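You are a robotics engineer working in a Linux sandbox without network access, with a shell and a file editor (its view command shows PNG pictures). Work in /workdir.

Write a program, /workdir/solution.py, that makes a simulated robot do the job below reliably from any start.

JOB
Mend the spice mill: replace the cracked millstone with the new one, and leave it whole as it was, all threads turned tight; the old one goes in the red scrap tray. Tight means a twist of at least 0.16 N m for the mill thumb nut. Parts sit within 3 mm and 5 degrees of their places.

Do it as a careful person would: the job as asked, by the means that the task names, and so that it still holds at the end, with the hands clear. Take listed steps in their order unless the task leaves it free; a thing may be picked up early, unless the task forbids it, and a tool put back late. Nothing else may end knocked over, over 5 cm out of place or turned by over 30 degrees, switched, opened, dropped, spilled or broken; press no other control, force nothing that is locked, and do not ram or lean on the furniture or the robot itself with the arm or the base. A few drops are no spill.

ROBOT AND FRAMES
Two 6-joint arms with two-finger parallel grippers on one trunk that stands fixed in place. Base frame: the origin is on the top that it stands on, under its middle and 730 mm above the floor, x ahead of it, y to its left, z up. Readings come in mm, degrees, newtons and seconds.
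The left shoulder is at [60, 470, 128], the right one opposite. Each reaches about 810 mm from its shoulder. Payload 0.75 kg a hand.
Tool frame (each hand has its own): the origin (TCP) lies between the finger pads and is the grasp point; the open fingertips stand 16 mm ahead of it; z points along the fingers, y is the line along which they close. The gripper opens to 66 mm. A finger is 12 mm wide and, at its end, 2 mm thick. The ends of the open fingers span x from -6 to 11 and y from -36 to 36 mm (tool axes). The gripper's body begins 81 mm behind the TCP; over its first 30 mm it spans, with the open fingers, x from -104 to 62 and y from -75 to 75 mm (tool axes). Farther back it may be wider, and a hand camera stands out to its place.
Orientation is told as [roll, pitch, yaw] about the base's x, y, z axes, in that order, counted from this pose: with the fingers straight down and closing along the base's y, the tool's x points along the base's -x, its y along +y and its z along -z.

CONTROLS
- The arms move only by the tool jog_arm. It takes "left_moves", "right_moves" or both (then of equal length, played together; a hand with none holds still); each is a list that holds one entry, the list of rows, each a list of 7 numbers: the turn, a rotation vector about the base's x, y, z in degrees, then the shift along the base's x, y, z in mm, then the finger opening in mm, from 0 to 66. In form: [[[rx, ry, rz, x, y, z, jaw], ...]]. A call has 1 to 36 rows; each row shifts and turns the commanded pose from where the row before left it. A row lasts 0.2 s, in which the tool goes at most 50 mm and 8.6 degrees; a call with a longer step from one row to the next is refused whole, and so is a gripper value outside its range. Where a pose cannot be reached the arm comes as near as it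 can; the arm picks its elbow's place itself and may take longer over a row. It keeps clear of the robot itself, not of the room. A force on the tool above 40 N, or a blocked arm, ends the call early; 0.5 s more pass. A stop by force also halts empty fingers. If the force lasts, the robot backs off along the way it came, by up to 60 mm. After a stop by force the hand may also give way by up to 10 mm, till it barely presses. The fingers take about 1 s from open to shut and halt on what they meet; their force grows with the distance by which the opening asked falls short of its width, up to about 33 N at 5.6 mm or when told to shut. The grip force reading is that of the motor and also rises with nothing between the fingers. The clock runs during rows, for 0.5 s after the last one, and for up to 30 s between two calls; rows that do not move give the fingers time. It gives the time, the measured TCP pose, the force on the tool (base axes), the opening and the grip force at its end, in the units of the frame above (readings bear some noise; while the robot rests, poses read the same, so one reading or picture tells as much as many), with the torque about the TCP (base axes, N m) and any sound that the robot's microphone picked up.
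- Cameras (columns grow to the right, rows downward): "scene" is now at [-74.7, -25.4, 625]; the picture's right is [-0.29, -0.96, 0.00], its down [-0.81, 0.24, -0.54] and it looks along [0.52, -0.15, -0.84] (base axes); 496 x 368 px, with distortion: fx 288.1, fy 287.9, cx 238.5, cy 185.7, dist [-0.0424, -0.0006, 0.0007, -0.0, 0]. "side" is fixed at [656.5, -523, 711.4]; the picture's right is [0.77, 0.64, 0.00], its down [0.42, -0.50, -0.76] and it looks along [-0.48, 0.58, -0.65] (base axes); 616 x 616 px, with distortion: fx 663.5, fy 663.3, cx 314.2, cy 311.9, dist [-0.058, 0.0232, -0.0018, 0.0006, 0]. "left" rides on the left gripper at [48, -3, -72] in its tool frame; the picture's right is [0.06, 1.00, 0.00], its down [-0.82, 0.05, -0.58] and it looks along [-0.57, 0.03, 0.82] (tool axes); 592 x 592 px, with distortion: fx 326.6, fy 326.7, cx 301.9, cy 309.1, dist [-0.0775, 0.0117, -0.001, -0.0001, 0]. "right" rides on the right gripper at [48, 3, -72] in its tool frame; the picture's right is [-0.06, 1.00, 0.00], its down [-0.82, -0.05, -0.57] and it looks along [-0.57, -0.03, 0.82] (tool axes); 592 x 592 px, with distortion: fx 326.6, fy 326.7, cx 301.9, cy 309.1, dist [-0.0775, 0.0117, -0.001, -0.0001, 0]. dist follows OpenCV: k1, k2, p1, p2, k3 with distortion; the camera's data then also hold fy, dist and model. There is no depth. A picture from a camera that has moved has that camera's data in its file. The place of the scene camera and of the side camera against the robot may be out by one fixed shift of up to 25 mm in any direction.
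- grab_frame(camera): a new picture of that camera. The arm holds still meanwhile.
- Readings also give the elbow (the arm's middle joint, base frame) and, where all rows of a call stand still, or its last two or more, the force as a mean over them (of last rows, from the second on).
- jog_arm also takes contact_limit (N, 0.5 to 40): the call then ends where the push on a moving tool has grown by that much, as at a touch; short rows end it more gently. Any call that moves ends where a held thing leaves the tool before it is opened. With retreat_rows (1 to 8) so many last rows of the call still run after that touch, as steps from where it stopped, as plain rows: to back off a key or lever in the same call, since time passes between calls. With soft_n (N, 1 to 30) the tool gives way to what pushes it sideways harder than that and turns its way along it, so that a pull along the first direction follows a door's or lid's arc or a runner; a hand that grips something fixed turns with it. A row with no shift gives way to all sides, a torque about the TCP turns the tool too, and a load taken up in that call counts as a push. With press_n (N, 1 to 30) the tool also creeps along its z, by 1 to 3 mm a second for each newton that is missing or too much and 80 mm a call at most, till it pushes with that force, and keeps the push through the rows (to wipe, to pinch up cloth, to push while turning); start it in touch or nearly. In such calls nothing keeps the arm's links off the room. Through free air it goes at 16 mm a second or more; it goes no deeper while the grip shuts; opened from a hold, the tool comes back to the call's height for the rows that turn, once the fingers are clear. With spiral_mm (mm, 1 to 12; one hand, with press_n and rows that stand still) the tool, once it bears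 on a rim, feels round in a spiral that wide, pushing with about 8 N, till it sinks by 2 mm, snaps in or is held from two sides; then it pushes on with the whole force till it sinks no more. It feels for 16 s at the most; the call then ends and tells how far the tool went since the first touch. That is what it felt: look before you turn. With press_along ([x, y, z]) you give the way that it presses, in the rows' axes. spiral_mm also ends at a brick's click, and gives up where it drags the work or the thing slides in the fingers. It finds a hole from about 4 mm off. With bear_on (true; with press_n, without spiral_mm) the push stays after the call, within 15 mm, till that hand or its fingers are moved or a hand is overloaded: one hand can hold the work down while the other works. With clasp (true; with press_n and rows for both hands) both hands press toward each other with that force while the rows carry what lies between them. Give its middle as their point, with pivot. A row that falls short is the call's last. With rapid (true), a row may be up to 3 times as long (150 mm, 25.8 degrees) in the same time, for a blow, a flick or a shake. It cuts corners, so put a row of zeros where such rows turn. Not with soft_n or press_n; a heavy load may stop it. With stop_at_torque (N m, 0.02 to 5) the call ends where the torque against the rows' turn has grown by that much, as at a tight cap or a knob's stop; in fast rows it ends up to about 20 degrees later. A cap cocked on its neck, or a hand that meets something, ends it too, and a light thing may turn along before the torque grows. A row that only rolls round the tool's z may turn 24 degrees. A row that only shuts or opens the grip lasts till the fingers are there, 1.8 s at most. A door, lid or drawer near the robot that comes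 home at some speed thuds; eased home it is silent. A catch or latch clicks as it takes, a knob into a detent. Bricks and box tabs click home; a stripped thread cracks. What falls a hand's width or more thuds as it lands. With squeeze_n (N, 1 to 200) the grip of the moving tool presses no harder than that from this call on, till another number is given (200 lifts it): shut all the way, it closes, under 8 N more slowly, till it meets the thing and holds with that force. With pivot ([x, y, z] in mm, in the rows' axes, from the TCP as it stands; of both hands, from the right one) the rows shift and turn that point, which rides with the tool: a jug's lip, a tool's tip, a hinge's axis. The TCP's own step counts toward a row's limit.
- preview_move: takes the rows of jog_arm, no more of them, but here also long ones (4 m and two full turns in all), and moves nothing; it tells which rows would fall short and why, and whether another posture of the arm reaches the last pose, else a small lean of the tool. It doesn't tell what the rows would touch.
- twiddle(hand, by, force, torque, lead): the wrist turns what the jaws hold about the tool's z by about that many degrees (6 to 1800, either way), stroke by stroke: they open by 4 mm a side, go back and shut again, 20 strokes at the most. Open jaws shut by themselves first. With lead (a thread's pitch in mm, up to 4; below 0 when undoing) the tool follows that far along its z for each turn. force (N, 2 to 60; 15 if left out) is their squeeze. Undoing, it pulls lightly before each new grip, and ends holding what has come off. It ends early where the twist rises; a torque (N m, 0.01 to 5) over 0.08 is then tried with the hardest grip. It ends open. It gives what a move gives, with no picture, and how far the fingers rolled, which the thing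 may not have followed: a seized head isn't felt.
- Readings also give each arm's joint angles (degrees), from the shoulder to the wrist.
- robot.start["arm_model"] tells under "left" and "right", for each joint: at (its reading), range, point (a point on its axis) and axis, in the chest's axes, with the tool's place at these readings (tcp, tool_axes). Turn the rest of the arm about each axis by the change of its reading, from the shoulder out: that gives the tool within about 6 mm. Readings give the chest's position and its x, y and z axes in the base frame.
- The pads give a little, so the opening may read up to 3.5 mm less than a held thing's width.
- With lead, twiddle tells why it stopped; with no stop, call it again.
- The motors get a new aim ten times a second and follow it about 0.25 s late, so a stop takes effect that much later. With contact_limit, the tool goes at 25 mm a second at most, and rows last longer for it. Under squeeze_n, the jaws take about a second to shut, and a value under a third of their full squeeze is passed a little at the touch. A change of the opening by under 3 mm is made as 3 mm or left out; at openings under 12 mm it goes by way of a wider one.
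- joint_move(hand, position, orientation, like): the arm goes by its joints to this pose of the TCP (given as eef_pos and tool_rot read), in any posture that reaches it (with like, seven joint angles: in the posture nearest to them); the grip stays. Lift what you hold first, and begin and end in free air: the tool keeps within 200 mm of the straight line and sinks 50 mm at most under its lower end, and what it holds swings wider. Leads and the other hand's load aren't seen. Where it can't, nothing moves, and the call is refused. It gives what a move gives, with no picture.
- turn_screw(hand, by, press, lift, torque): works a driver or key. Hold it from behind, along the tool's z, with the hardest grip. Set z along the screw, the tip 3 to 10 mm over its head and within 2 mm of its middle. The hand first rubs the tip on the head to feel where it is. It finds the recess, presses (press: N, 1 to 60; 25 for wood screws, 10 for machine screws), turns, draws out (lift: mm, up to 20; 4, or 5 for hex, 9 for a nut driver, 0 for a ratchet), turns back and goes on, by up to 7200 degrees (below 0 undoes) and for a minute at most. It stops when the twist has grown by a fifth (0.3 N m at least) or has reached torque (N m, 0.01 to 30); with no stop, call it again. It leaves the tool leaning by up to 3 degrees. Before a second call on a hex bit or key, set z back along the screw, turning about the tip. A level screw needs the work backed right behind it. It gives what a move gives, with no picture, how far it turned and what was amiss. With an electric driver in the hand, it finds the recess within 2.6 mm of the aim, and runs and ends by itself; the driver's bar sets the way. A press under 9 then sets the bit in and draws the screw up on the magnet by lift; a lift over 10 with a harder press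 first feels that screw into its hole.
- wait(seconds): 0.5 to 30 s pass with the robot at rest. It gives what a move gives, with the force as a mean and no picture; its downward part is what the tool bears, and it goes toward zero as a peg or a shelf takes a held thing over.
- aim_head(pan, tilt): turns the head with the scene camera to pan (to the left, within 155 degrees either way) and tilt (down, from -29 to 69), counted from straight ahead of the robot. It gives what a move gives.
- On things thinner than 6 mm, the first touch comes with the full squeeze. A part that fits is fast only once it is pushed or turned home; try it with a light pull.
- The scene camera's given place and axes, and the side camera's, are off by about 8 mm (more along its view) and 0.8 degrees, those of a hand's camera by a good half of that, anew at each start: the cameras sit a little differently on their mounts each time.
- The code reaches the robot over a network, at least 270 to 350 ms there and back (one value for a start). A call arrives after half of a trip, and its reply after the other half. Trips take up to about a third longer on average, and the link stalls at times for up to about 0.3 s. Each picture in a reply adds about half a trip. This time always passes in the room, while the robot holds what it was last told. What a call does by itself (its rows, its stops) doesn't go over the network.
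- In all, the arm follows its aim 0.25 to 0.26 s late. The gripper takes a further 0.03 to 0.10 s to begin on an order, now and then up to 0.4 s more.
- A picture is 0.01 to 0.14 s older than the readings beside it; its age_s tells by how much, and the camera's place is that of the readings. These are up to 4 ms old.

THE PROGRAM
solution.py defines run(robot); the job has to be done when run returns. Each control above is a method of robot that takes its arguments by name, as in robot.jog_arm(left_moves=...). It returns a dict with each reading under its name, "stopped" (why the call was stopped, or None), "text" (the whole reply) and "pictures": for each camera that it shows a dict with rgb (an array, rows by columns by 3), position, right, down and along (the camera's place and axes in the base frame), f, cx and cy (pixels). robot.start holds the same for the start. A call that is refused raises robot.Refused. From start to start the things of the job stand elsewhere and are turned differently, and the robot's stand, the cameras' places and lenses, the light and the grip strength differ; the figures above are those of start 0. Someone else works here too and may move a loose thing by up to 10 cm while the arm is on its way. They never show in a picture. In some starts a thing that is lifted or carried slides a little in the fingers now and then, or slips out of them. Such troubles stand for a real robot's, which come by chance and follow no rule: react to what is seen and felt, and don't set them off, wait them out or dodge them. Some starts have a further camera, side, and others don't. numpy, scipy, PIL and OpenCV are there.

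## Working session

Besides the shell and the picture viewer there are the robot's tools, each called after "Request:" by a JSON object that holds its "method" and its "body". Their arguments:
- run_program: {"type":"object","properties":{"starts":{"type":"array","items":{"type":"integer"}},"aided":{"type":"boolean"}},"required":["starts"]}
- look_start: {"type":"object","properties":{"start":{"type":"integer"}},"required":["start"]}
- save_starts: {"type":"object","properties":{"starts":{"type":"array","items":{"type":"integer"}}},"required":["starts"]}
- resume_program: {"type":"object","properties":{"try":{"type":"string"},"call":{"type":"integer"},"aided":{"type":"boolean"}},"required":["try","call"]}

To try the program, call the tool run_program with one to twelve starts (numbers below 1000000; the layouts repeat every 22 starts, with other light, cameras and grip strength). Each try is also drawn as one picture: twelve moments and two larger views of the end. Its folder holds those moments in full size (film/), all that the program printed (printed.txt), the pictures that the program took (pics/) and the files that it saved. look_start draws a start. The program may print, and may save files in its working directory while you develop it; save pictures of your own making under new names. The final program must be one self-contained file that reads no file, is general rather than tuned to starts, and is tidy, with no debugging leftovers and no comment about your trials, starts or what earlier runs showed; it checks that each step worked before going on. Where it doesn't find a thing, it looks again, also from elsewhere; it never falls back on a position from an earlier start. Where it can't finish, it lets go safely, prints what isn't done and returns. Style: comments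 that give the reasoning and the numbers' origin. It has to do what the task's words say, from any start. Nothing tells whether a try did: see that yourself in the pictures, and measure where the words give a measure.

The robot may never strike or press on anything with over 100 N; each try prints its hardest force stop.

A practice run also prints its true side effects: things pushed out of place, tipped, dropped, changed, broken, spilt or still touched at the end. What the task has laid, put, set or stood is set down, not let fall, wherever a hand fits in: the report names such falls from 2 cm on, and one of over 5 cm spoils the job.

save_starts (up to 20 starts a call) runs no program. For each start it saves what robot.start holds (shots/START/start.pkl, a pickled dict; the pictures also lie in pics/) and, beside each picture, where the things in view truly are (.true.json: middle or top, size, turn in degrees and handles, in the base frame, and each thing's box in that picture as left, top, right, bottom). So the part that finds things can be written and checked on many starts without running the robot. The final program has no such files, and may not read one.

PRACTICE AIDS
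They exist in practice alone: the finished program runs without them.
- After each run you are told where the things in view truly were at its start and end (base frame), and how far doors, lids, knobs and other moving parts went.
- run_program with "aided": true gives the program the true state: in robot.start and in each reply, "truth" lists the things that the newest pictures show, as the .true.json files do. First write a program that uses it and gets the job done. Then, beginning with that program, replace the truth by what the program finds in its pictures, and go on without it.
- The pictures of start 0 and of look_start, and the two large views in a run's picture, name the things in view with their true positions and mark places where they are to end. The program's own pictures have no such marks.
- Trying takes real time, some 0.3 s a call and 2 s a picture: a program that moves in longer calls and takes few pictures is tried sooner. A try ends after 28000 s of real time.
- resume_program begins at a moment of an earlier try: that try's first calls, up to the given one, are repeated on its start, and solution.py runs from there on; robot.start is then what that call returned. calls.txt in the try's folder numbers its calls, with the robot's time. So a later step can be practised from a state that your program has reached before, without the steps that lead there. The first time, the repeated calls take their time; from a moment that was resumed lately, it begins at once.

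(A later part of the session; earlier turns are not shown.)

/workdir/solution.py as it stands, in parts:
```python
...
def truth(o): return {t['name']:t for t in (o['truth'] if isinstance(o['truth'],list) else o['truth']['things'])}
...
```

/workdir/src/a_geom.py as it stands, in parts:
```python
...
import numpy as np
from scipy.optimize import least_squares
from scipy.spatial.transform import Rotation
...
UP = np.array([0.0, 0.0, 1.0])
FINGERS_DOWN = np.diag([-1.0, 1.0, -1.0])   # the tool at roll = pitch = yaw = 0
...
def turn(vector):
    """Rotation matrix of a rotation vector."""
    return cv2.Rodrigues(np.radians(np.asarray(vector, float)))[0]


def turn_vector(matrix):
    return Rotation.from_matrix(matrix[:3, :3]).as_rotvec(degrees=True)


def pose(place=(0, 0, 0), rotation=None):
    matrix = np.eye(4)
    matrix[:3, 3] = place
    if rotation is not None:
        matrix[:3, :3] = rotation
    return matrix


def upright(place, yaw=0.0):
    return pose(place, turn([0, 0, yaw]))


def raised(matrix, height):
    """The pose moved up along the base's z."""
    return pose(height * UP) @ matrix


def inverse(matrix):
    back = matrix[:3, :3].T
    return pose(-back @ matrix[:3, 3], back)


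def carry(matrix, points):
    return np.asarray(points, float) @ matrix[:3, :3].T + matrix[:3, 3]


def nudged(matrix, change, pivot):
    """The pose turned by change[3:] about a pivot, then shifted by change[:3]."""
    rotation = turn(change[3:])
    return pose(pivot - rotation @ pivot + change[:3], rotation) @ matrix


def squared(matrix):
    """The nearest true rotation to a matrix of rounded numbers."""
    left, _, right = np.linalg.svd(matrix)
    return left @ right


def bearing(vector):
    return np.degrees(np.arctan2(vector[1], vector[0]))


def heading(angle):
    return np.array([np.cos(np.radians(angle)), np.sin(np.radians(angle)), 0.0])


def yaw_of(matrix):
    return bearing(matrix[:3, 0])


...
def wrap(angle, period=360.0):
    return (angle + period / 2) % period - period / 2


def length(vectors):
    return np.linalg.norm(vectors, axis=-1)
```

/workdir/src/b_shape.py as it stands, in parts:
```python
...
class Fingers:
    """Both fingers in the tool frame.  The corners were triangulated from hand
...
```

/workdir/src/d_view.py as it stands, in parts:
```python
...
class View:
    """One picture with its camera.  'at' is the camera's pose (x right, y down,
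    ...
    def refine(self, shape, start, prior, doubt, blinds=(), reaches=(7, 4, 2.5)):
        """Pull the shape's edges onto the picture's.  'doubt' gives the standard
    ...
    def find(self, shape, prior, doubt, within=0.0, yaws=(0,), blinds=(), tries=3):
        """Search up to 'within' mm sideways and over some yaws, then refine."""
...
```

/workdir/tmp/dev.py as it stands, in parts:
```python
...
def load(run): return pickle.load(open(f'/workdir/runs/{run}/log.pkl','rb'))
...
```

View /workdir/tmp/m.png

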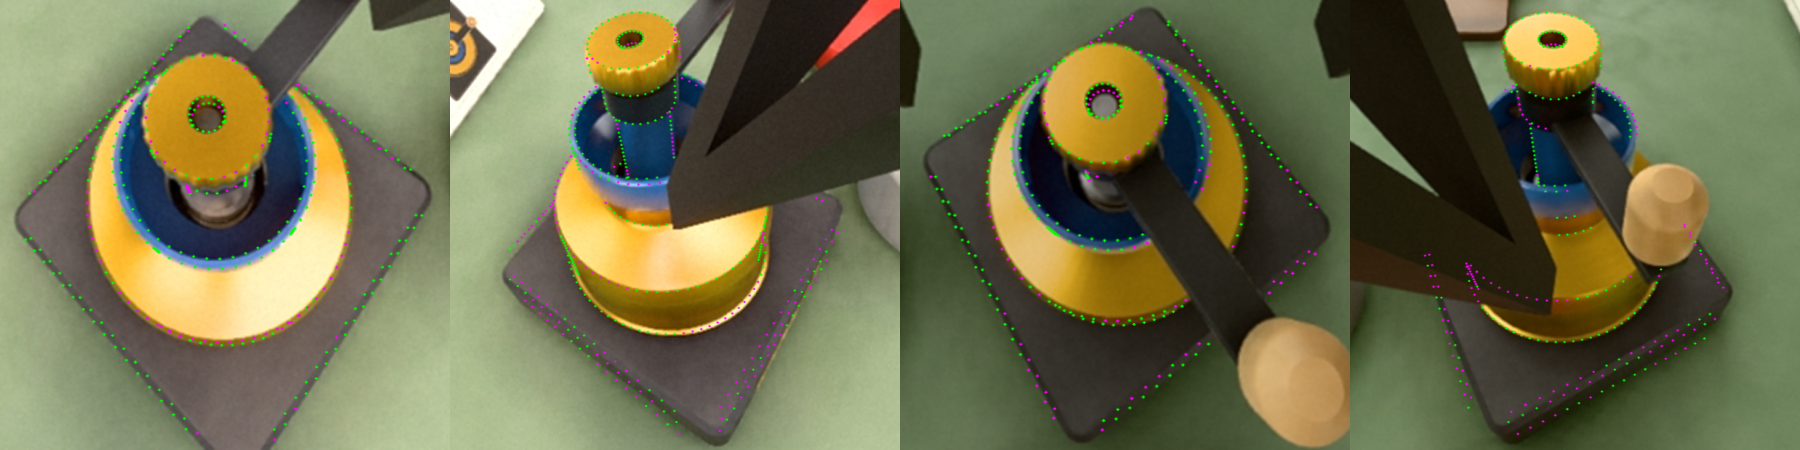

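View /workdir/start0/pics/000_side.png

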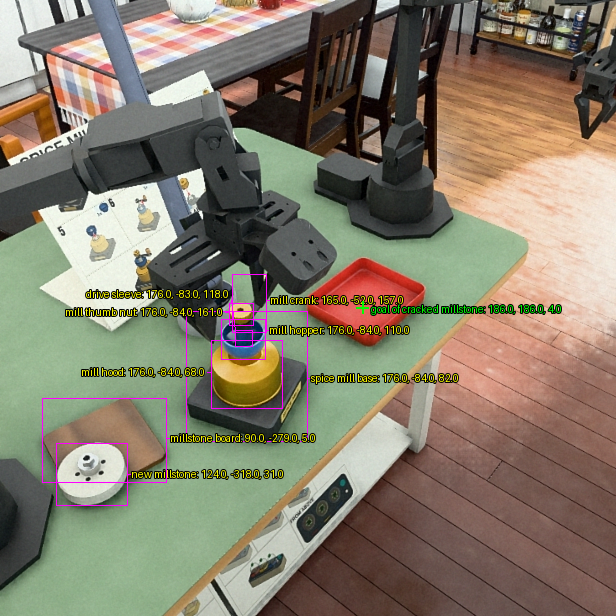

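```bash
cd /workdir; cat tmp/e2.py; python3 - <<'E'
import pickle,numpy as np
s=pickle.load(open('shots/10/start.pkl','rb'))
print([k for k in s]); print(s['arm_model']['right']); print(s['chest position'],s['chest axes']); print({k:v for k,v in s['pictures']['right'].items() if k!='rgb'})
L=pickle.load(open('runs/005_start10/log.pkl','rb'))
for t in L[0][2]['truth']: print(t)
E
head -5 runs/005_start10/calls.txt; ls runs/005_start10
```

```text
def run(robot):
    r=Log(robot)
    try:
        L=Arm(r,'left'); A=Arm(r,'right')
        m=np.array([171,-23,0.])
        # side views with the left hand
        L.to([300,350,300]); L.to([200,230,260],rpy2R([0,0,-90])); L.show()
        for z,back,pitch in ((200,90,-20),(150,80,-45),(110,100,-45),(70,110,-45)):
            L.to(m+[0,back,z],rpy2R([0,pitch,-90])); L.show()
            r.grab_frame(camera='left')
        L.to([200,230,260],rpy2R([0,0,-90]))
        L.to([300,400,300],rpy2R([0,0,-20]))
        # command following, right hand
        A.to([230,-130,280],rpy2R([0,0,0])); 
        A.to(m+[0,0,225],rpy2R([0,0,30])); A.show('start')
        r.grab_frame(camera='right')
        p0=A.p.copy(); c=np.zeros(3)
        for ax in range(3):
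            for d in [2]*5+[-2]*10+[2]*5:
                v=np.zeros(3); v[ax]=d; c+=v
                o=A.by(v); print(c,np.round(A.p-p0,1),o['right_tool_rot'],o['right_wrist_force'],o['right_joint angles'])
                if abs(c[ax]) in (0,10): r.grab_frame(camera='right')
        for k in range(3):
            o=A.by([0,0,0]); print('still',np.round(A.p-p0,1))
        o=r.wait(seconds=3); print('wait',np.round(A.p-p0,1),o['right_wrist_force'])
    finally:
        r.save()
['stopped', 'text', 'clock', 'left_eef_pos', 'left_tool_rot', 'left_wrist_force', 'left_wrist_torque', 'left_width', 'left_grip_force', 'left_joint angles', 'left_elbow', 'right_eef_pos', 'right_tool_rot', 'right_wrist_force', 'right_wrist_torque', 'right_width', 'right_grip_force', 'right_joint angles', 'right_elbow', 'chest position', 'chest axes', 'head pan, tilt', 'pictures', 'arm_model']
{'at': [49.2, -1.66, 0.0, 78.69, -0.03, 103.77, 48.91], 'range': [[-175.0, 175.0], [-104.0, 70.0], [0.0, 0.0], [2.0, 178.0], [-175.0, 175.0], [-105.0, 126.0], [-175.0, 175.0]], 'point': [[60.0, -470.0, -48.0], [60.0, -470.0, 0.0], [60.0, -470.0, 0.0], [93.2, -431.5, 301.6], [220.6, -284.0, 346.5], [284.2, -210.2, 369.0], [283.3, -211.4, 264.2]], 'axis': [[0.0, 0.0, 1.0], [-0.757, 0.6534, 0.0], [0.0, 0.0, 0.0], [-0.757, 0.6534, 0.0], [0.6368, 0.7377, 0.2245], [-0.7569, 0.6535, -0.0005], [-0.0087, -0.0109, -0.9999]], 'slides': [False, False, False, False, False, False, False], 'tcp': [282.6, -212.4, 169.2], 'tool_axes': [[-1.0, -0.0041, 0.008], [-0.0042, 0.9999, -0.0109], [-0.0079, -0.0109, -0.9999]]}
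[0.0, 0.0, 127.9] [[1.0, -0.0002, 0.0], [0.0002, 1.0, 0.0], [0.0, 0.0, 1.0]]
{'position': array([ 235.7, -209. ,  369.2]), 'right': array([ 0.0565,  0.9984, -0.0114]), 'down': array([ 0.8211, -0.0399,  0.5694]), 'along': array([ 0.568 , -0.0415, -0.822 ]), 'f': 326.6, 'cx': 301.9, 'cy': 309.1, 'fy': 326.7, 'dist': array([-0.0775,  0.0117, -0.001 , -0.0001,  0.    ]), 'model': 'radial', 'age_s': 0.027}
{'name': 'spice mill base', 'centre': [171.0, -23.0, 82.0], 'size': [132.0, 132.0, 163.0], 'yaw': -91.0, 'tilt': 0, 'foot_top_z': [0.0, 163.0]}
{'name': 'new millstone', 'centre': [201.0, 196.0, 28.0], 'size': [84.0, 84.0, 41.0], 'yaw': -94.0, 'tilt': 11, 'foot_top_z': [-1.0, 57.0]}
{'name': 'drive sleeve', 'centre': [171.0, -23.0, 118.0], 'size': [22.0, 25.0, 66.0], 'yaw': -91.0, 'tilt': 1, 'foot_top_z': [85.0, 151.0]}
{'name': 'mill hood', 'centre': [171.0, -23.0, 68.0], 'size': [99.0, 99.0, 68.0], 'yaw': -91.0, 'tilt': 0, 'foot_top_z': [34.0, 102.0]}
{'name': 'mill hopper', 'centre': [171.0, -23.0, 110.0], 'size': [58.0, 58.0, 36.0], 'yaw': -91.0, 'tilt': 0, 'foot_top_z': [92.0, 128.0]}
{'name': 'mill crank', 'centre': [170.0, -56.0, 157.0], 'size': [88.0, 27.0, 37.0], 'yaw': -91.0, 'tilt': 3, 'foot_top_z': [137.0, 178.0]}
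{'name': 'mill thumb nut', 'centre': [171.0, -23.0, 161.0], 'size': [30.0, 30.0, 15.0], 'yaw': -91.0, 'tilt': 0, 'foot_top_z': [153.0, 168.0]}
{'name': 'cracked millstone', 'centre': [171.0, -23.0, 73.0], 'size': [84.0, 84.0, 41.0], 'yaw': -91.0, 'tilt': 0, 'foot_top_z': [52.0, 93.0]}
{'name': 'scrap', 'top': [92.0, -226.0, 4.0], 'size': [154.0, 134.0], 'yaw': -106.0}
{'name': 'leaflet', 'centre': [472.0, -80.0, 133.0], 'size': [420.0, 193.0, 265.0], 'yaw': -73.0, 'tilt': 0, 'foot_top_z': [0.0, 265.0]}
{'name': 'red scrap tray', 'centre': [92.0, -226.0, 15.0], 'size': [160.0, 140.0, 30.0], 'yaw': -106.0, 'tilt': 0, 'foot_top_z': [0.0, 30.0]}
1 1.8 s jog_arm
2 4.6 s jog_arm
3 6.5 s jog_arm
4 7.6 s jog_arm
5 11.0 s jog_arm
calls.txt
film
film.png
log.pkl
pics
printed.txt
solution.py
```

```bash
cd /workdir; sed -i 's/from scipy.optimize import least_squares/from scipy.optimize import lsq_linear/' src/a_geom.py
cat > src/e_hand.py <<'E'


# --------------------------------------------------------------------------
# Arms.  The joints truly stand some degrees off their readings, so each hand
# learns these offsets, and its camera's seat, from its own pictures.
# --------------------------------------------------------------------------

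OPEN = 66.0


def gap_between(start, end, point=(0, 0, 0)):
    """Shift of a point that rides with the pose, and the turn, from start to end."""
    return np.r_[carry(end, point) - carry(start, point), turn_vector(end[:3, :3] @ start[:3, :3].T)]


class Arm:
    """One arm's kinematics, from the robot's own model."""

    MOVING = [0, 1, 3, 4, 5, 6]   # waist, shoulder, elbow, forearm, wrist, roll

    def __init__(self, start, side):
        model = start['arm_model'][side]
        chest = pose(start['chest position'], squared(np.transpose(start['chest axes'])))
        self.zero, self.limits, points, axes = (np.array(model[key], float)[self.MOVING]
                                                for key in ('at', 'range', 'point', 'axis'))
        self.points = carry(chest, points)
        self.axes = axes @ chest[:3, :3].T / length(axes)[:, None]
        self.tool = chest @ pose(model['tcp'], squared(np.transpose(model['tool_axes'])))
        self.shoulder = self.points[1]

    def forward(self, joints, point=(0, 0, 0)):
        """The tool's pose, and how a point of the tool moves with each joint."""
        at, points, axes = np.eye(4), [], []
        for place, axis, angle in zip(self.points, self.axes, joints - self.zero):
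            points.append(carry(at, place))
            axes.append(at[:3, :3] @ axis)
            rotation = turn(axis * angle)
            at = at @ pose(place - rotation @ place, rotation)
        at = at @ self.tool
        return at, np.vstack([np.radians(np.cross(axes, carry(at, point) - points)).T, np.transpose(axes)])

    def solve(self, goal, joints):
        for _ in range(25):
            at, slopes = self.forward(joints)
            step = np.linalg.solve(slopes.T @ slopes + 1e-4 * np.eye(6), slopes.T @ gap_between(at, goal))
            joints = joints + step / max(1.0, abs(step).max() / 25)
            if abs(step).max() < 1e-3:
                break
        return joints

    def posture(self, goal):
        """The elbow-up posture for a pose with the fingers more or less down."""
        waist = bearing(carry(goal, [0, 0, -200]) - self.shoulder)   # the wrist is 200 mm behind the TCP
        joints = self.solve(goal, np.array([waist, 15, 70, 0, 95, wrap(waist - bearing(-goal[:3, 0]))]))
        return np.r_[joints[:5], wrap(joints[5])]

    def leeway(self, goal):
        """Degrees left to the nearest joint limit; below zero where out of reach."""
        joints = self.posture(goal)
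        if abs(gap_between(self.forward(joints)[0], goal)).max() > 0.5:
            return -90.0
        return min((joints - self.limits[:, 0]).min(), (self.limits[:, 1] - joints).min())


class Hand:
    """An arm with its gripper and camera.  Poses are true ones, as far as known.

    A Kalman filter holds six joint offsets, the camera's shift and turn on its
    mount, and the mill's x, y and yaw, the one landmark that every look shares."""

    # Twice the spread that the task states: degrees for the joints, then mm and degrees.
    DOUBT = np.array([1.0, 1.2, 1.2, 2.0, 3.0, 2.5, 4, 4, 4, 0.5, 0.5, 0.5, 40, 40, 20])

    def __init__(self, robot, side):
        self.robot, self.side, self.arm = robot, side, Arm(robot.start, side)
        self.state, self.spread = np.zeros(15), np.diag(self.DOUBT ** 2)
        self.joints = self.arm.zero
        self.note(robot.start)
        self.seen_from = self.joints
        self.mount = inverse(self.arm.forward(self.joints)[0]) @ View(robot.start['pictures'][side]).at
        self.jaw = OPEN                # the opening asked for
        self.load = None               # (shape, pose in the tool frame) of what is held
        self.course = np.zeros(6)      # the way each joint last ran

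    def note(self, reply):
        self.reply = reply
        rotation = Rotation.from_euler('xyz', reply[self.side + '_tool_rot'], degrees=True).as_matrix()
        self.joints = self.arm.solve(pose(reply[self.side + '_eef_pos'], rotation @ FINGERS_DOWN),
                                     np.array(reply[self.side + '_joint angles'], float)[Arm.MOVING])
        self.width = reply[self.side + '_width']
        return reply

    def tool_for(self, state):
        return self.arm.forward(self.joints + state[:6])[0]

    def camera_for(self, state):
        return self.tool_for(state) @ nudged(self.mount, state[6:12], self.mount[:3, 3])

    @staticmethod
    def mill_for(state):
        return upright([*state[12:14], 0], state[14])

    @property
    def at(self):
        return self.tool_for(self.state)

    @property
    def mill(self):
        return self.mill_for(self.state)

    def expect_mill(self, at):
        """Forget where the mill stood and start again from this guess."""
        self.state[12:] = *at[:2, 3], yaw_of(at)
        self.spread[12:, :] = self.spread[:, 12:] = 0
        self.spread[12:, 12:] = np.diag(self.DOUBT[12:] ** 2)

    def look(self):
        view = View(self.robot.grab_frame(camera=self.side)['pictures'][self.side])
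        # The joints creep on a little after a move; the picture's pose is the newer reading.
        self.joints = self.arm.solve(view.at @ inverse(self.mount), self.joints)
        view.at = self.camera_for(self.state)
        view.blinds = [(Fingers(self.width + (2 if self.load else 0)), self.at)]
        return view

    def learn(self, view, shape, fit, expected, floor):
        """Update the filter with a fit whose pose should be expected(state).
        'floor' is the error of the fit that its spread does not show."""
        # The offsets change with posture: about 0.1 degree for each 10 of travel.
        travel = min(length((self.joints - self.seen_from)[:5]), 30)
        self.spread[:6, :6] += np.eye(6) * (0.02 + 0.006 * travel) ** 2
        self.seen_from = self.joints
        seen, middle = inverse(view.at) @ fit.at, shape.height / 2 * UP

        def misfit(state):
            return gap_between(self.camera_for(state) @ seen, expected(state), middle)

        state = self.state
        for _ in range(3):
            miss = misfit(state)
            slopes = np.column_stack([(misfit(state + 0.01 * step) - miss) / 0.01 for step in np.eye(15)])
            gain = self.spread @ slopes.T @ np.linalg.inv(
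                slopes @ self.spread @ slopes.T + fit.spread + np.diag(np.square(floor)))
            state = self.state - gain @ (miss + slopes @ (self.state - state))
        self.state, self.spread = state, (np.eye(15) - gain @ slopes) @ self.spread
        camera = self.camera_for(state)
        view.blinds = [(blind, camera @ inverse(view.at) @ at) for blind, at in view.blinds]
        view.at, fit.at = camera, camera @ seen

    def jog(self, rows, **options):
        """Play rows of [turn, shift] with the present opening."""
        rows = [[*map(float, row), float(self.jaw)] for row in rows]
        for first in range(0, len(rows), 36):
            self.note(self.robot.jog_arm(**{self.side + '_moves': [rows[first:first + 36]]}, **options))
            if self.reply['stopped']:
                break
        return self.reply['stopped']

    def play(self, postures, **options):
        """Run through these joint readings, starting from the present ones."""
        postures = np.array([self.joints, *postures])
        poses = [self.arm.forward(joints)[0] for joints in postures]
        for step in np.diff(postures, axis=0):
            self.course = np.where(abs(step) > 0.03, np.sign(step), self.course)
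        return self.jog([np.roll(gap_between(a, b), 3) for a, b in zip(poses, poses[1:])], **options)

    def go(self, goal, pace=35.0, **options):
        """A straight move, eased at both ends, of at most 'pace' mm a row."""
        start, first, last = self.at, self.joints + self.state[:6], self.arm.posture(goal)
        sweep = max(length(gap_between(start, goal)[3:]), abs(last[5] - last[0] - first[5] + first[0]))
        count = int(1.6 * max(length(goal[:3, 3] - start[:3, 3]) / pace, sweep / 7.5)) + 1
        postures = []
        for share in (1 - np.cos(np.pi * np.arange(1, count + 1) / count)) / 2:
            # The turn is blended by joints, so that the roll never passes its stop.
            joints = first + share * (last - first)
            rotation = self.arm.forward(joints)[0][:3, :3]
            place = start[:3, 3] + share * (goal[:3, 3] - start[:3, 3])
            postures.append(self.arm.solve(pose(place, rotation), joints) - self.state[:6])
        return self.play(postures, **options)

    def step(self, goal, point=(0, 0, 0)):
        """One fine step.  A joint that reverses stands still for up to 1.6 degrees
        of its command, so the four heavy ones only go on the way they last ran."""
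        at, slopes = self.arm.forward(self.joints + self.state[:6], point)
        weights = 1 / np.array([0.25, 0.25, 0.5, 0.4, 0.4, 0.4])
        course = self.course * [1, 1, 1, 0, 1, 0]
        change = lsq_linear(slopes * weights[:, None], gap_between(at, goal, point) * weights,
                            (np.where(course > 0, 0, -6), np.where(course < 0, 0, 6))).x
        return self.play([self.joints + change])

    def aside(self, goal, shift):
        """The pose shifted the way that the waist swings it."""
        return pose(shift * heading(bearing(goal[:3, 3] - self.arm.shoulder) + 90)) @ goal

    def approach(self, goal, point=(0, 0, 0)):
        """Come to rest in free air at this pose, from above and a little aside,
        so that all joints have taken up their slack in the way down."""
        self.go(self.aside(raised(goal, 42), 9))
        self.go(self.aside(raised(goal, 16), 3.5), pace=12)
        for height, shift in ((9, 1.2), (4, 0.3), (0, 0)):
            self.step(self.aside(raised(goal, height), shift), point)

    def set_jaw(self, opening, **options):
        self.jaw = float(np.clip(opening, 0, OPEN))
        self.jog([np.zeros(6)], **options)
E
cat > tmp/harness.py <<'E'


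# ---- dev harness ----
import pickle, time, base64, zlib, os, traceback
np.set_printoptions(suppress=True,precision=2,linewidth=200)
class Log:
    def __init__(s,robot):
        s.r=robot; s.start=robot.start; s.last=robot.start; s.log=[('start',{},robot.start)]; s.Refused=robot.Refused; s.out=open('out.txt','w'); s.n=globals().get('CALL0',0); s.truth={t['name']:t for t in robot.start.get('truth',[])}
    def __getattr__(s,n):
        f=getattr(s.r,n)
        def g(**k):
            o=f(**k); s.n+=1
            s.log.append((n,k,o))
            if 'left_eef_pos' in o: s.last=o
            if 'truth' in o: s.truth.update({t['name']:t for t in o['truth']})
            return o
        return g
    def save(s): pickle.dump(s.log,open('log.pkl','wb')); s.out.flush()
LOG=None
def dbg(*a):
    print(f'[{LOG.n} {LOG.last["clock"]:.0f}s]',*[round(float(x),2) if isinstance(x,(float,np.floating)) else x for x in a],file=LOG.out,flush=True)
def show(h,tag=''):
    o=h.reply; a=h.side; at=h.at
    dbg(tag,a,at[:3,3],'rot',turn_vector(at[:3,:3]@FINGERS_DOWN),'F',o[a+'_wrist_force'],'T',o[a+'_wrist_torque'],'w',o[a+'_width'],o[a+'_grip_force'],o['stopped'] or '')
def tru(name):
    t=LOG.truth[name]; return t.get('centre',t.get('top')),t['yaw'],t.get('tilt'),t.get('foot_top_z')
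def checkpoint(name,hands,**extra):
    st={h.side:{k:v for k,v in h.__dict__.items() if k not in('robot','arm','reply','load')} for h in hands}
    arms={h.side:h.arm.__dict__ for h in hands}
    pickle.dump(dict(call=LOG.n,hands=st,arms=arms,extra=extra),open(f'cp_{name}.pkl','wb')); dbg('CHECKPOINT',name,LOG.n)
def restore(robot):
    d=pickle.loads(zlib.decompress(base64.b64decode(CP))); out={}
    for s in d['hands']:
        h=Hand.__new__(Hand); h.__dict__.update(d['hands'][s]); h.arm=Arm.__new__(Arm); h.arm.__dict__.update(d['arms'][s]); h.robot=robot; h.reply=robot.start; h.load=None; out[s]=h
    return out,d['extra']
def run(robot):
    global LOG
    LOG=Log(robot)
    try: main(LOG)
    except Exception: print(traceback.format_exc()[-1500:])
    finally: LOG.save()
E
cat > tmp/mk.py <<'E'
import sys,glob,pickle,base64,zlib
src=''.join(open(f).read() for f in sorted(glob.glob('/workdir/src/[a-e]_*.py')))
cp=''
if len(sys.argv)>2:
    b=open(sys.argv[2],'rb').read(); n=pickle.loads(b)['call']; cp=f'\nCP={base64.b64encode(zlib.compress(b))!r}\nCALL0={n}\n'; print('resume at call',n)
open('/workdir/solution.py','w').write(src+cp+open('/workdir/tmp/harness.py').read()+open('/workdir/tmp/pcommon.py').read()+open(sys.argv[1]).read())
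compile(open('/workdir/solution.py').read(),'s','exec')
E
cat > tmp/pcommon.py <<'E'

def down(place,yaw,lean=(0,0,0)): return pose(place,turn(lean)@turn([0,0,yaw])@FINGERS_DOWN)
def see_mill(h,shape,within=0,doubt=(4,4,4,1.5,1.5,2),v=None):
    v=v or h.look(); f=v.find(shape,h.mill,doubt,within); d=gap_between(h.mill,f.at,shape.height/2*UP)
    if f.support>.4: h.learn(v,shape,f,h.mill_for,[.3,.3,.5,.2,.2,.3])
    dbg('mill',h.side,'innov',d,'sup',f.support,f.count,'left',gap_between(h.mill,f.at,shape.height/2*UP),'state',h.state); return v
def see_fingers(h,v=None):
    v=v or h.look(); bl=v.blinds; v.blinds=[]; S=Fingers(h.width); f=v.refine(S,h.at,h.at,[4,4,4,.5,.5,.5],reaches=(22,12,6,3,2)); d=gap_between(h.at,f.at)
    if f.support>.5: h.learn(v,S,f,h.tool_for,[.3,.3,.4,.15,.15,.15])
    v.blinds=[(S,h.at)]
    dbg('fingers',h.side,d,f.support,f.count,h.state[6:12]); return v
def calibrate(h,m,yaw):
    h.expect_mill(m); c=m[:3,3]
    for k,(dy,z,jaw,lean) in enumerate(((0,250,30,0),(-70,235,50,0),(60,235,66,0),(0,215,66,0))):
        h.jaw=jaw; h.go(down(c+z*UP+heading(yaw+dy)*0,yaw+dy)); v=see_fingers(h)
        see_mill(h,WHOLE,30 if k==0 else 10,(15,15,10,4,4,4) if k==0 else (5,5,5,2,2,2),v)
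E
cat > tmp/p1.py <<'E'
def main(r):
    R=Hand(r,'right'); L=Hand(r,'left')
    c,yaw,_,_=tru('spice mill base'); m=upright([c[0],c[1],0],yaw)
    L.go(down([200,230,280],-90)); L.expect_mill(m)
    calibrate(R,m,70)
    g=down(R.mill[:3,3]+174*UP,70)
    R.approach(raised(g,20)); show(R,'hover'); dbg(gap_between(R.at,raised(g,20))); see_mill(R,WHOLE)
    g=down(R.mill[:3,3]+174*UP,70)
    R.jaw=44
    for hgt in (15,10,6,3,0):
        R.step(raised(g,hgt)); dbg(gap_between(R.at,raised(g,hgt)))
    see_mill(R,WHOLE)
    L.go(down(m[:3,3]+[0,140,150],-90,[-45,0,0])); L.look()
    checkpoint('nut',[R,L])
    R.set_jaw(0,squeeze_n=15); show(R,'grip'); R.look(); L.look()
    o=R.note(r.twiddle(hand='right',by=-1800,force=20,lead=-1.25)); dbg(o['text'][:600]); show(R); R.look(); L.look(); dbg(tru('mill thumb nut'),tru('mill crank'),tru('spice mill base'))
    checkpoint('tw',[R,L])
E
python3 tmp/mk.py tmp/p1.py; cat > tmp/t2.py <<'E'
from dev import *
class Rb: pass
r=Rb(); r.start=pickle.load(open('shots/10/start.pkl','rb'))
h=Hand(r,'right'); print(h.at,h.mount)
g=pose([171,-23,174],turn([0,0,70])@FINGERS_DOWN); t=time.time(); q=h.arm.posture(g); print(q,h.arm.leeway(g),time.time()-t)
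print(pose([0,0,0],turn([-45,0,0])@turn([0,0,-90])@FINGERS_DOWN))
E
python3 tmp/t2.py
```

```text
[[  -1.     -0.     -0.01  282.5 ]
 [  -0.      1.     -0.01 -212.5 ]
 [   0.01   -0.01   -1.    297.2 ]
 [   0.      0.      0.      1.  ]] [[ -0.06  -0.82  -0.57  47.41]
 [  1.    -0.05  -0.03   2.91]
 [  0.    -0.58   0.82 -71.62]
 [  0.     0.     0.     1.  ]]
[76.05 20.54 72.18  0.01 87.33  5.99] 38.66728967242251 0.004098415374755859
[[-0.    1.    0.    0.  ]
 [ 0.71  0.   -0.71  0.  ]
 [-0.71 -0.   -0.71  0.  ]
 [ 0.    0.    0.    1.  ]]
```

```bash
cd /workdir; ls src tmp runs | tr '\n' ' '; tail -20 solution.py
```

```text
runs: 002_start1 003_start10 004_start10 005_start1 005_start10 005_start4 005_start9 006_start1 006_start10 006_start4 007_start10 007_start4  src: a_geom.py b_shape.py c_parts.py d_view.py e_hand.py  tmp: base.py cal1.pkl cal1.py cal2.py ctl0.py dev.py e1.py e2.py e3.py e4.py e5.py fing.py geo1.py harness.py ident.py ident2.py ident3.py kin0.py m.png m1.png m2.png mk.py mont.py p1.py pcommon.py scenes.png sides.png t1.py t2.py tile.py vis0.py     for k,(dy,z,jaw,lean) in enumerate(((0,250,30,0),(-70,235,50,0),(60,235,66,0),(0,215,66,0))):
        h.jaw=jaw; h.go(down(c+z*UP+heading(yaw+dy)*0,yaw+dy)); v=see_fingers(h)
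        see_mill(h,WHOLE,30 if k==0 else 10,(15,15,10,4,4,4) if k==0 else (5,5,5,2,2,2),v)
def main(r):
    R=Hand(r,'right'); L=Hand(r,'left')
    c,yaw,_,_=tru('spice mill base'); m=upright([c[0],c[1],0],yaw)
    L.go(down([200,230,280],-90)); L.expect_mill(m)
    calibrate(R,m,70)
    g=down(R.mill[:3,3]+174*UP,70)
    R.approach(raised(g,20)); show(R,'hover'); dbg(gap_between(R.at,raised(g,20))); see_mill(R,WHOLE)
    g=down(R.mill[:3,3]+174*UP,70)
    R.jaw=44
    for hgt in (15,10,6,3,0):
        R.step(raised(g,hgt)); dbg(gap_between(R.at,raised(g,hgt)))
    see_mill(R,WHOLE)
    L.go(down(m[:3,3]+[0,140,150],-90,[-45,0,0])); L.look()
    checkpoint('nut',[R,L])
    R.set_jaw(0,squeeze_n=15); show(R,'grip'); R.look(); L.look()
    o=R.note(r.twiddle(hand='right',by=-1800,force=20,lead=-1.25)); dbg(o['text'][:600]); show(R); R.look(); L.look(); dbg(tru('mill thumb nut'),tru('mill crank'),tru('spice mill base'))
    checkpoint('tw',[R,L])
```

Request:
{"method": "run_program", "body": {"starts": [10], "aided": true}}

```text
start 10: the program ran to its end; ended at 121 s after 29 calls; force stops 0; side effects: none; picture: runs/008_start10/film.png
truly, at the start (base frame, mm): spice mill base middle [171.0, -23.0, 82.0], turned -91.0 degrees; new millstone middle [201.0, 196.0, 28.0], turned -94.0 degrees; drive sleeve middle [171.0, -23.0, 118.0], turned -91.0 degrees; mill hood middle [171.0, -23.0, 68.0], turned -91.0 degrees; mill hopper middle [171.0, -23.0, 110.0], turned -91.0 degrees; mill crank middle [170.0, -56.0, 157.0], turned -91.0 degrees; mill thumb nut middle [171.0, -23.0, 161.0], turned -91.0 degrees; cracked millstone middle [171.0, -23.0, 73.0], turned -91.0 degrees; scrap top [92.0, -226.0, 4.0], turned -106.0 degrees; leaflet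 middle [472.0, -80.0, 133.0], turned -73.0 degrees; red scrap tray middle [92.0, -226.0, 15.0], turned -106.0 degrees
truly, at the end (base frame, mm): spice mill base middle [171.0, -23.0, 82.0], turned -91.0 degrees; new millstone middle [201.0, 196.0, 28.0], turned -94.0 degrees; drive sleeve middle [170.0, -23.0, 118.0], turned -84.0 degrees; mill hood middle [171.0, -23.0, 68.0], turned -91.0 degrees; mill hopper middle [171.0, -23.0, 110.0], turned -91.0 degrees; mill crank middle [174.0, -56.0, 156.0], turned -84.0 degrees; mill thumb nut middle [171.0, -23.0, 163.0], turned -112.0 degrees; cracked millstone middle [170.0, -22.0, 73.0], turned -88.0 degrees; scrap top [92.0, -226.0, 4.0], turned -106.0 degrees; millstone board middle [123.0, 220.0, 5.0], turned -100.0 degrees; red scrap tray middle [92.0, -226.0, 15.0], turned -106.0 degrees; leaflet middle [472.0, -80.0, 133.0], turned -73.0 degrees
```

```bash
cd /workdir; cat runs/008_start10/out.txt runs/008_start10/printed.txt; ls runs/008_start10/pics; python3 tmp/mont.py $(ls runs/008_start10/pics/*.png | tail -6) -c 3 -s 592 -r
```

```text
[3 9s] fingers right [ 0.92  0.53  1.34 -0.21  0.16  0.36] 0.99 100 [ 1.03  0.89  1.46  0.02 -0.18  0.25]
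[3 9s] mill right innov [ 1.43  4.54 -0.48  0.08 -1.85  0.12] sup 0.79 380 left [ 0.   -0.   -0.   -0.   -0.02 -0.  ] state [ -0.06  -0.04   0.01   1.77   0.57  -0.02   1.03   0.86   1.44   0.    -0.18   0.24 161.23 -19.43 -90.5 ]
[5 14s] fingers right [-0.08 -0.02  0.24  0.13  0.1   0.1 ] 0.99 100 [ 1.03  0.98  1.63  0.06 -0.22  0.29]
[5 14s] mill right innov [-1.03  0.69  0.37  0.07  0.12 -0.02] sup 0.75 381 left [-0.12  0.05  0.12 -0.02  0.   -0.02] state [ -0.07  -0.1    0.12   1.77   0.69  -0.83   1.07   0.92   1.75   0.    -0.32   0.27 160.63 -19.94 -89.72]
[7 21s] fingers right [-0.07  0.05 -0.04 -0.    0.08  0.01] 0.99 99 [ 1.08  0.93  1.72  0.01 -0.31  0.27]
[7 21s] mill right innov [ 0.99 -0.12  0.18  0.07  0.02  0.21] sup 0.75 381 left [ 0.18 -0.04  0.14  0.04  0.09  0.17] state [ -0.05  -0.11   0.14   1.77   0.74  -0.6    1.07   0.91   1.81  -0.    -0.38   0.26 160.93 -20.17 -89.87]
[9 26s] fingers right [0.05 0.11 0.01 0.09 0.08 0.04] 1.0 99 [ 1.09  0.94  1.81  0.01 -0.37  0.27]
[9 26s] mill right innov [-0.13 -0.04  0.41  0.06 -0.17 -0.12] sup 0.74 332 left [-0.03 -0.04  0.15  0.03 -0.11 -0.1 ] state [ -0.06  -0.05   0.09   1.81   0.76  -0.75   1.08   0.93   1.81   0.    -0.37   0.27 160.72 -20.12 -89.77]
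[14 33s] hover right [160.85 -20.37 192.86] rot [ 0.56 -0.46 70.26] F [0.3, 4.7, 1.3] T [-0.13, 0.09, -0.01] w 66.0 0.1 
[14 33s] [-0.13  0.24  1.14 -0.68  0.06 -0.26]
[15 33s] mill right innov [ 0.11 -0.03 -0.04 -0.07 -0.13 -0.26] sup 0.75 357 left [ 0.   -0.01 -0.01 -0.04 -0.09 -0.19] state [ -0.06  -0.06   0.1    1.85   0.75  -0.62   1.08   0.92   1.81  -0.    -0.37   0.26 160.59 -20.08 -89.96]
[16 35s] [-0.09 -0.12 -1.56 -0.94  0.22 -0.11]
[17 36s] [-0.09  0.38  1.12 -0.76  0.15 -0.17]
[18 37s] [ 0.2   0.49 -0.68 -0.88  0.1   0.25]
[19 38s] [ 0.2   0.29 -0.87 -0.96  0.13  0.37]
[20 39s] [ 0.39 -0.5  -0.96 -1.29  0.14 -0.  ]
[21 39s] mill right innov [-0.05  0.31  0.15 -0.08 -0.08 -0.15] sup 0.65 335 left [-0.01  0.08  0.04 -0.08 -0.06 -0.13] state [ -0.06  -0.17   0.29   1.87   0.67  -0.39   1.09   0.91   1.81  -0.    -0.38   0.26 160.4  -20.35 -90.21]
[23 42s] CHECKPOINT nut 23
[24 45s] grip right [160.08 -20.59 172.84] rot [ 0.98 -0.96 69.95] F [1.5, 3.4, 0.1] T [-0.1, 0.0, 0.0] w 28.8 12.4 
[27 120s] clock: 119.8
left_eef_pos: [171.1, 115.7, 151.9]
left_tool_rot: [0.4, -45.3, -90.5]
left_wrist_force: [-0.4, 0.5, -0.9]
left_mean force: [0.1, -0.04, 0.09]
left_wrist_torque: [-0.01, -0.05, 0.0]
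left_width: 66.0
left_grip_force: 0.1
left_joint angles: [62.4, -16.0, 0.0, 134.0, 45.0, 27.6, -62.1]
left_elbow: [48.1, 493.0, 433.0]
right_eef_pos: [167.3, -17.3, 165.3]
right_tool_rot: [1.4, 2.7, -126.3]
right_wrist_force: [0.2, -2.2, -0.3]
right_mean force: [-0.21, -1.57, -0.88]
right_wrist_torque: [0.09, 0.0, 0.02]
right_width: 65.9
right_grip_force: 0.1
right_joint angles: [77.7, 20.2, 0.0, 74.4,
[27 120s]  right [160.7  -19.54 164.89] rot [   1.35    0.64 -126.18] F [0.2, -2.2, -0.3] T [0.09, 0.0, 0.02] w 65.9 0.1 
[29 120s] ([171.0, -23.0, 163.0], -112.0, 0, [155.0, 170.0]) ([174.0, -56.0, 156.0], -84.0, 5, [134.0, 179.0]) ([171.0, -23.0, 82.0], -91.0, 0, [0.0, 163.0])
[29 120s] CHECKPOINT tw 29
000_left.json
000_left.png
000_right.json
000_right.png
000_scene.json
000_scene.png
000_side.json
000_side.png
004_right.json
004_right.png
007_right.json
007_right.png
010_right.json
010_right.png
012_right.json
012_right.png
019_right.json
019_right.png
027_right.json
027_right.png
029_left.json
029_left.png
032_right.json
032_right.png
033_left.json
033_left.png
036_right.json
036_right.png
037_left.json
037_left.png
```

View /workdir/tmp/m.png

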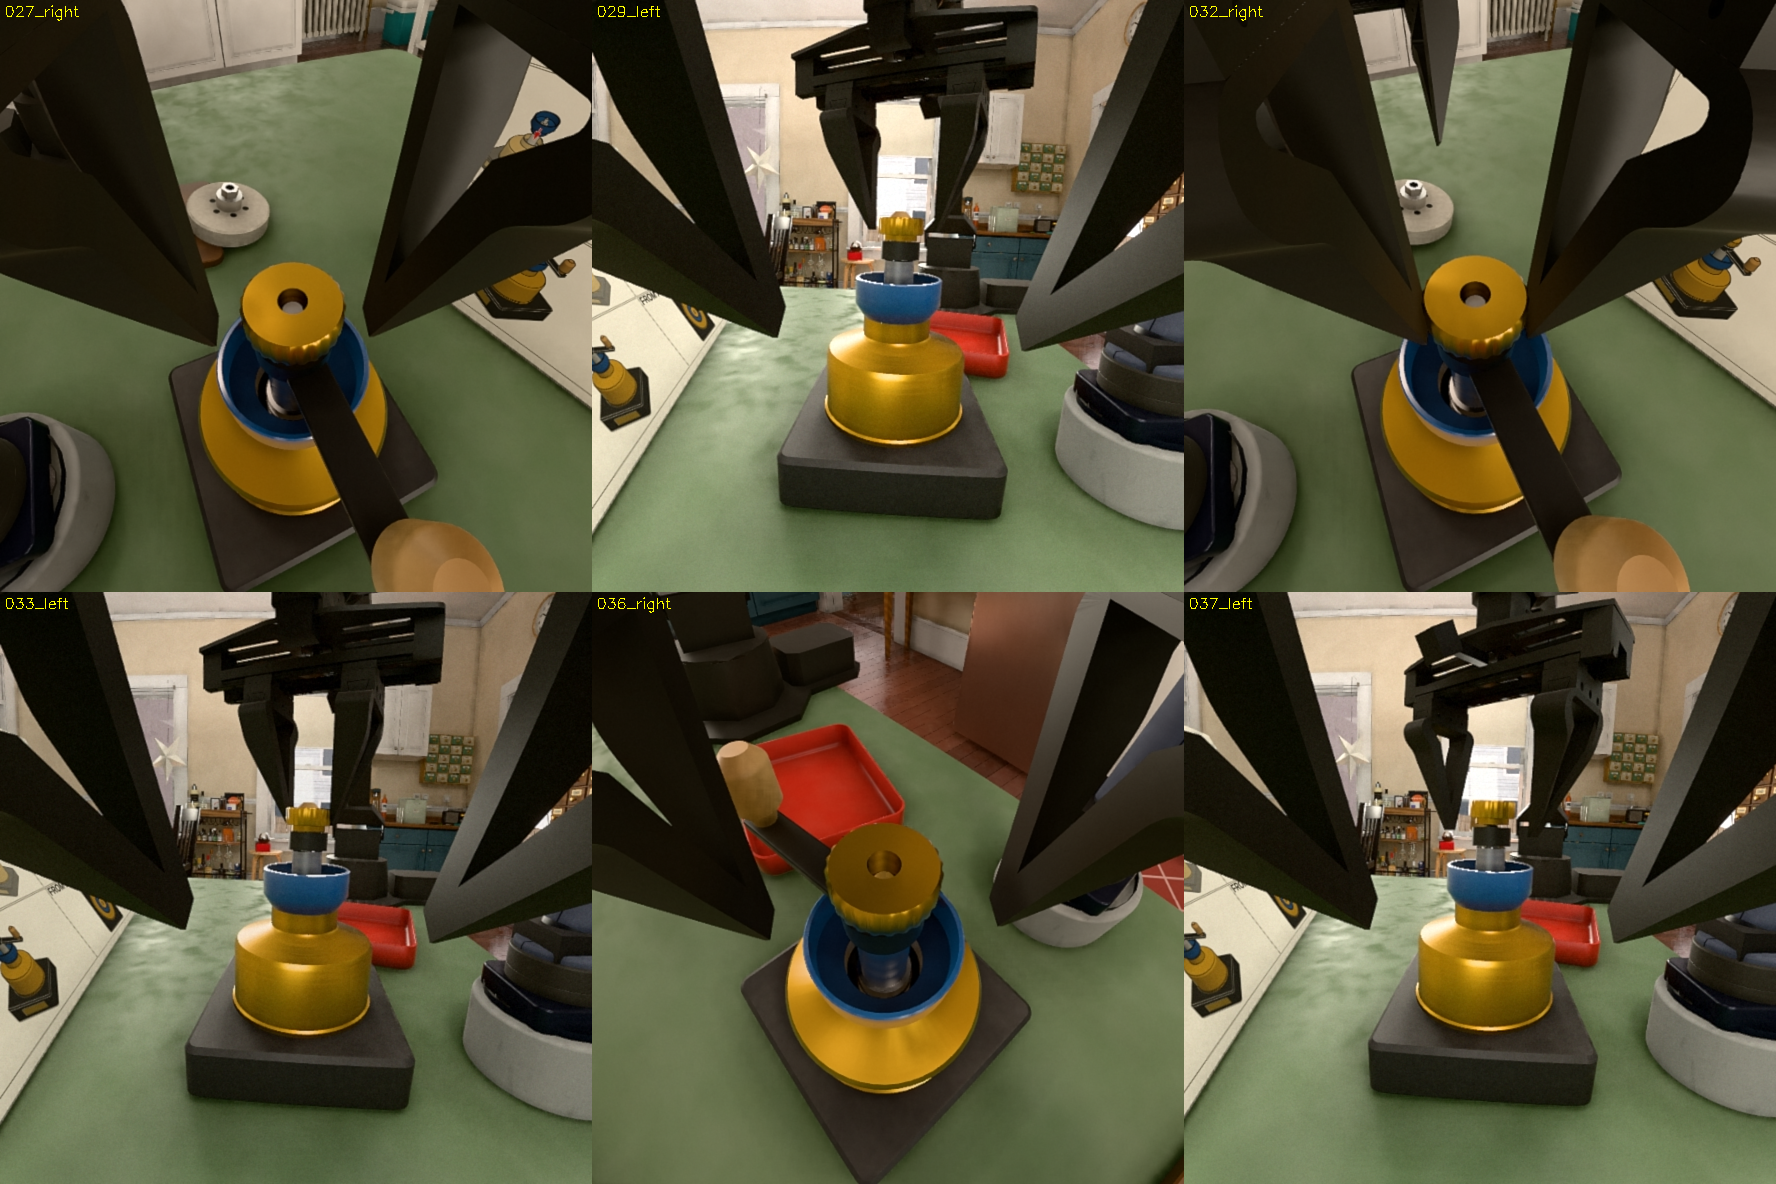

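```bash
cd /workdir; python3 - <<'E'
import pickle
L=pickle.load(open('runs/008_start10/log.pkl','rb'))
o=[x for x in L if x[0]=='twiddle'][0][2]; print(o['text'][600:1800]); print([k for k in o])
E
```

```text
 -2.4, 83.4, -155.8]
right_elbow: [94.0, -314.0, 388.9]
chest position: [0.0, 0.0, 127.9]
chest axes: [[1.0, 0.0, 0.0], [0.0, 1.0, 0.0], [0.0, 0.0, 1.0]]
head pan, tilt: [-20.3, 68.8]
fingers rolled: -701.0
strokes: 6
['stopped', 'text', 'clock', 'left_eef_pos', 'left_tool_rot', 'left_wrist_force', 'left_mean force', 'left_wrist_torque', 'left_width', 'left_grip_force', 'left_joint angles', 'left_elbow', 'right_eef_pos', 'right_tool_rot', 'right_wrist_force', 'right_mean force', 'right_wrist_torque', 'right_width', 'right_grip_force', 'right_joint angles', 'right_elbow', 'chest position', 'chest axes', 'head pan, tilt', 'fingers rolled', 'strokes', 'truth', 'pictures']
```

```bash
cd /workdir; python3 - <<'E'
s=open('src/e_hand.py').read()
a=s.index("    def jog(self, rows")
s=s[:a]+'''    def reset_aim(self):
        """Rows only tell steps; a move by joints gives the command a known value."""
        self.note(self.robot.joint_move(hand=self.side, position=self.reply[self.side + '_eef_pos'],
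                                        orientation=self.reply[self.side + '_tool_rot'],
                                        like=self.reply[self.side + '_joint angles']))

    def play(self, aims, **options):
        """Command these postures, one a row, with the present opening."""
        aims = np.array([self.aim, *aims])
        for step in np.diff(aims, axis=0):
            self.course = np.where(abs(step) > 0.03, np.sign(step), self.course)
        poses = [self.arm.forward(aim)[0] for aim in aims]
        rows = [[*np.roll(gap_between(a, b), 3).tolist(), float(self.jaw)] for a, b in zip(poses, poses[1:])]
        self.aim = aims[-1]
        for first in range(0, len(rows), 36):
            self.note(self.robot.jog_arm(**{self.side + '_moves': [rows[first:first + 36]]}, **options))
            if self.reply['stopped']:
                self.aim = self.joints
                break
        return self.reply['stopped']

    def go(self, goal, pace=35.0, **options):
        """A straight move, eased at both ends, of at most 'pace' mm a row."""
        first, last = self.aim + self.state[:6], self.arm.posture(goal)
        start = self.arm.forward(first)[0]
        sweep = max(length(gap_between(start, goal)[3:]), abs(last[5] - last[0] - first[5] + first[0]))
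        aims = []
        for share in eased(max(length(goal[:3, 3] - start[:3, 3]) / pace, sweep / 7.5)):
            # The turn is blended by joints, so that the roll never passes its stop.
            joints = first + share * (last - first)
            place = start[:3, 3] + share * (goal[:3, 3] - start[:3, 3])
            aims.append(self.arm.solve(pose(place, self.arm.forward(joints)[0][:3, :3]), joints) - self.state[:6])
        return self.play(aims, **options)

    def roll(self, angle, pace=22.0, **options):
        """Turn the last joint alone; above zero is clockwise as seen from above."""
        return self.play([self.aim + [0, 0, 0, 0, 0, share * angle] for share in eased(abs(angle) / pace)], **options)

    def step(self, goal, point=(0, 0, 0)):
        """One fine step.  A joint that reverses stands still for up to 1.6 degrees
        of its command, so the four heavy ones only go on the way they last ran."""
        at, slopes = self.arm.forward(self.joints + self.state[:6], point)
        weights = 1 / np.array([0.25, 0.25, 0.5, 0.4, 0.4, 0.4])
        course = self.course * [1, 1, 1, 0, 1, 0]
        change = lsq_linear(slopes * weights[:, None], gap_between(at, goal, point) * weights,
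                            (np.where(course > 0, 0, -6), np.where(course < 0, 0, 6))).x
        rows = int(length(slopes[:3] @ change) / 6) + 1
        return self.play([self.aim + change * (row + 1) / rows for row in range(rows)])

    def take_up_slack(self, way):
        """Get the joints ready to move the tool this way."""
        change = np.linalg.solve(self.arm.forward(self.joints)[1], np.r_[way, 0, 0, 0])
        course = np.sign(change) * (abs(change) > 0.01)
        self.play([self.joints + course * self.SLACK])
        self.course = course

    def aside(self, goal, shift):
        """The pose shifted the way that the waist swings it."""
        return pose(shift * heading(bearing(goal[:3, 3] - self.arm.shoulder) + 90)) @ goal

    def approach(self, goal, point=(0, 0, 0)):
        """Come to rest in free air at this pose, from above and a little aside,
        so that all joints have taken up their slack in the way down."""
        self.go(self.aside(raised(goal, 40), 9))
        self.go(self.aside(raised(goal, 10), 1.5), pace=12)
        for height, shift in ((9, 1.2), (4, 0.3), (0, 0)):
            self.step(self.aside(raised(goal, height), shift), point)

    def set_jaw(self, opening, **options):
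        self.jaw = float(np.clip(opening, 0, OPEN))
        self.play([self.aim], **options)
'''
s=s.replace('''class Arm:
''','''def eased(rows):
    """Shares of a move that starts and ends softly and at its fastest would take so many rows."""
    count = int(1.6 * rows) + 1
    return (1 - np.cos(np.pi * np.arange(1, count + 1) / count)) / 2


class Arm:
''')
s=s.replace('''
    def __init__(self, robot, side):''','''    # How far a joint's command must lead before its friction gives; a little under what was measured.
    SLACK = np.array([0.15, 0.6, 0.45, 0.05, 0.25, 0.1])

    def __init__(self, robot, side):''')
s=s.replace("        self.seen_from = self.joints\n        self.mount","        self.aim = self.seen_from = self.joints\n        self.mount")
s=s.replace('''        self.note(self.robot.joint_move(''','''        self.aim = self.joints
        self.note(self.robot.joint_move(''')
open('src/e_hand.py','w').write(s)
E
cat >> tmp/pcommon.py <<'E'
def lag(h): return h.aim-h.joints
def twist(h): return float(np.dot(h.reply[h.side+'_wrist_torque'],h.at[:3,2]))
E
cat > tmp/p1.py <<'E'
def main(r):
    R=Hand(r,'right'); L=Hand(r,'left')
    R.reset_aim(); show(R,'sync'); dbg(lag(R)); L.reset_aim()
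    c,yaw,_,_=tru('spice mill base'); m=upright([c[0],c[1],0],yaw)
    L.go(down([200,230,280],-90)); L.expect_mill(m)
    calibrate(R,m,70)
    L.go(down(m[:3,3]+[0,140,150],-90,[-45,0,0]))
    Y=76-140
    g=down(R.mill[:3,3]+174*UP,Y)
    R.approach(raised(g,20)); show(R,'hover'); dbg(gap_between(R.at,raised(g,20)),lag(R)); see_mill(R,WHOLE)
    g=down(R.mill[:3,3]+174*UP,Y)
    R.jaw=40
    for hgt in (15,10,6,3,0):
        R.step(raised(g,hgt)); dbg(gap_between(R.at,raised(g,hgt)),lag(R))
    checkpoint('nut',[R,L])
    R.set_jaw(0,squeeze_n=20); show(R,'grip')
    for k in range(12):
        R.roll(-1); dbg('brk',R.joints[5],lag(R)[5],twist(R),R.reply['right_wrist_torque'])
    R.look(); dbg(tru('mill thumb nut'))
    R.roll(-140-R.aim[5]); 
    for k in range(5):
        show(R,'end'); dbg(lag(R),twist(R)); L.look(); dbg(tru('mill thumb nut'),tru('mill crank'))
        R.set_jaw(40); R.roll(280); show(R,'back'); R.set_jaw(0); 
        checkpoint(f's{k}',[R,L])
        R.roll(-280)
    show(R,'end'); dbg(lag(R),twist(R)); L.look(); R.look(); dbg(tru('mill thumb nut'),tru('mill crank'))
    checkpoint('tw',[R,L])
E
python3 tmp/mk.py tmp/p1.py
```

```text
(no output)
```

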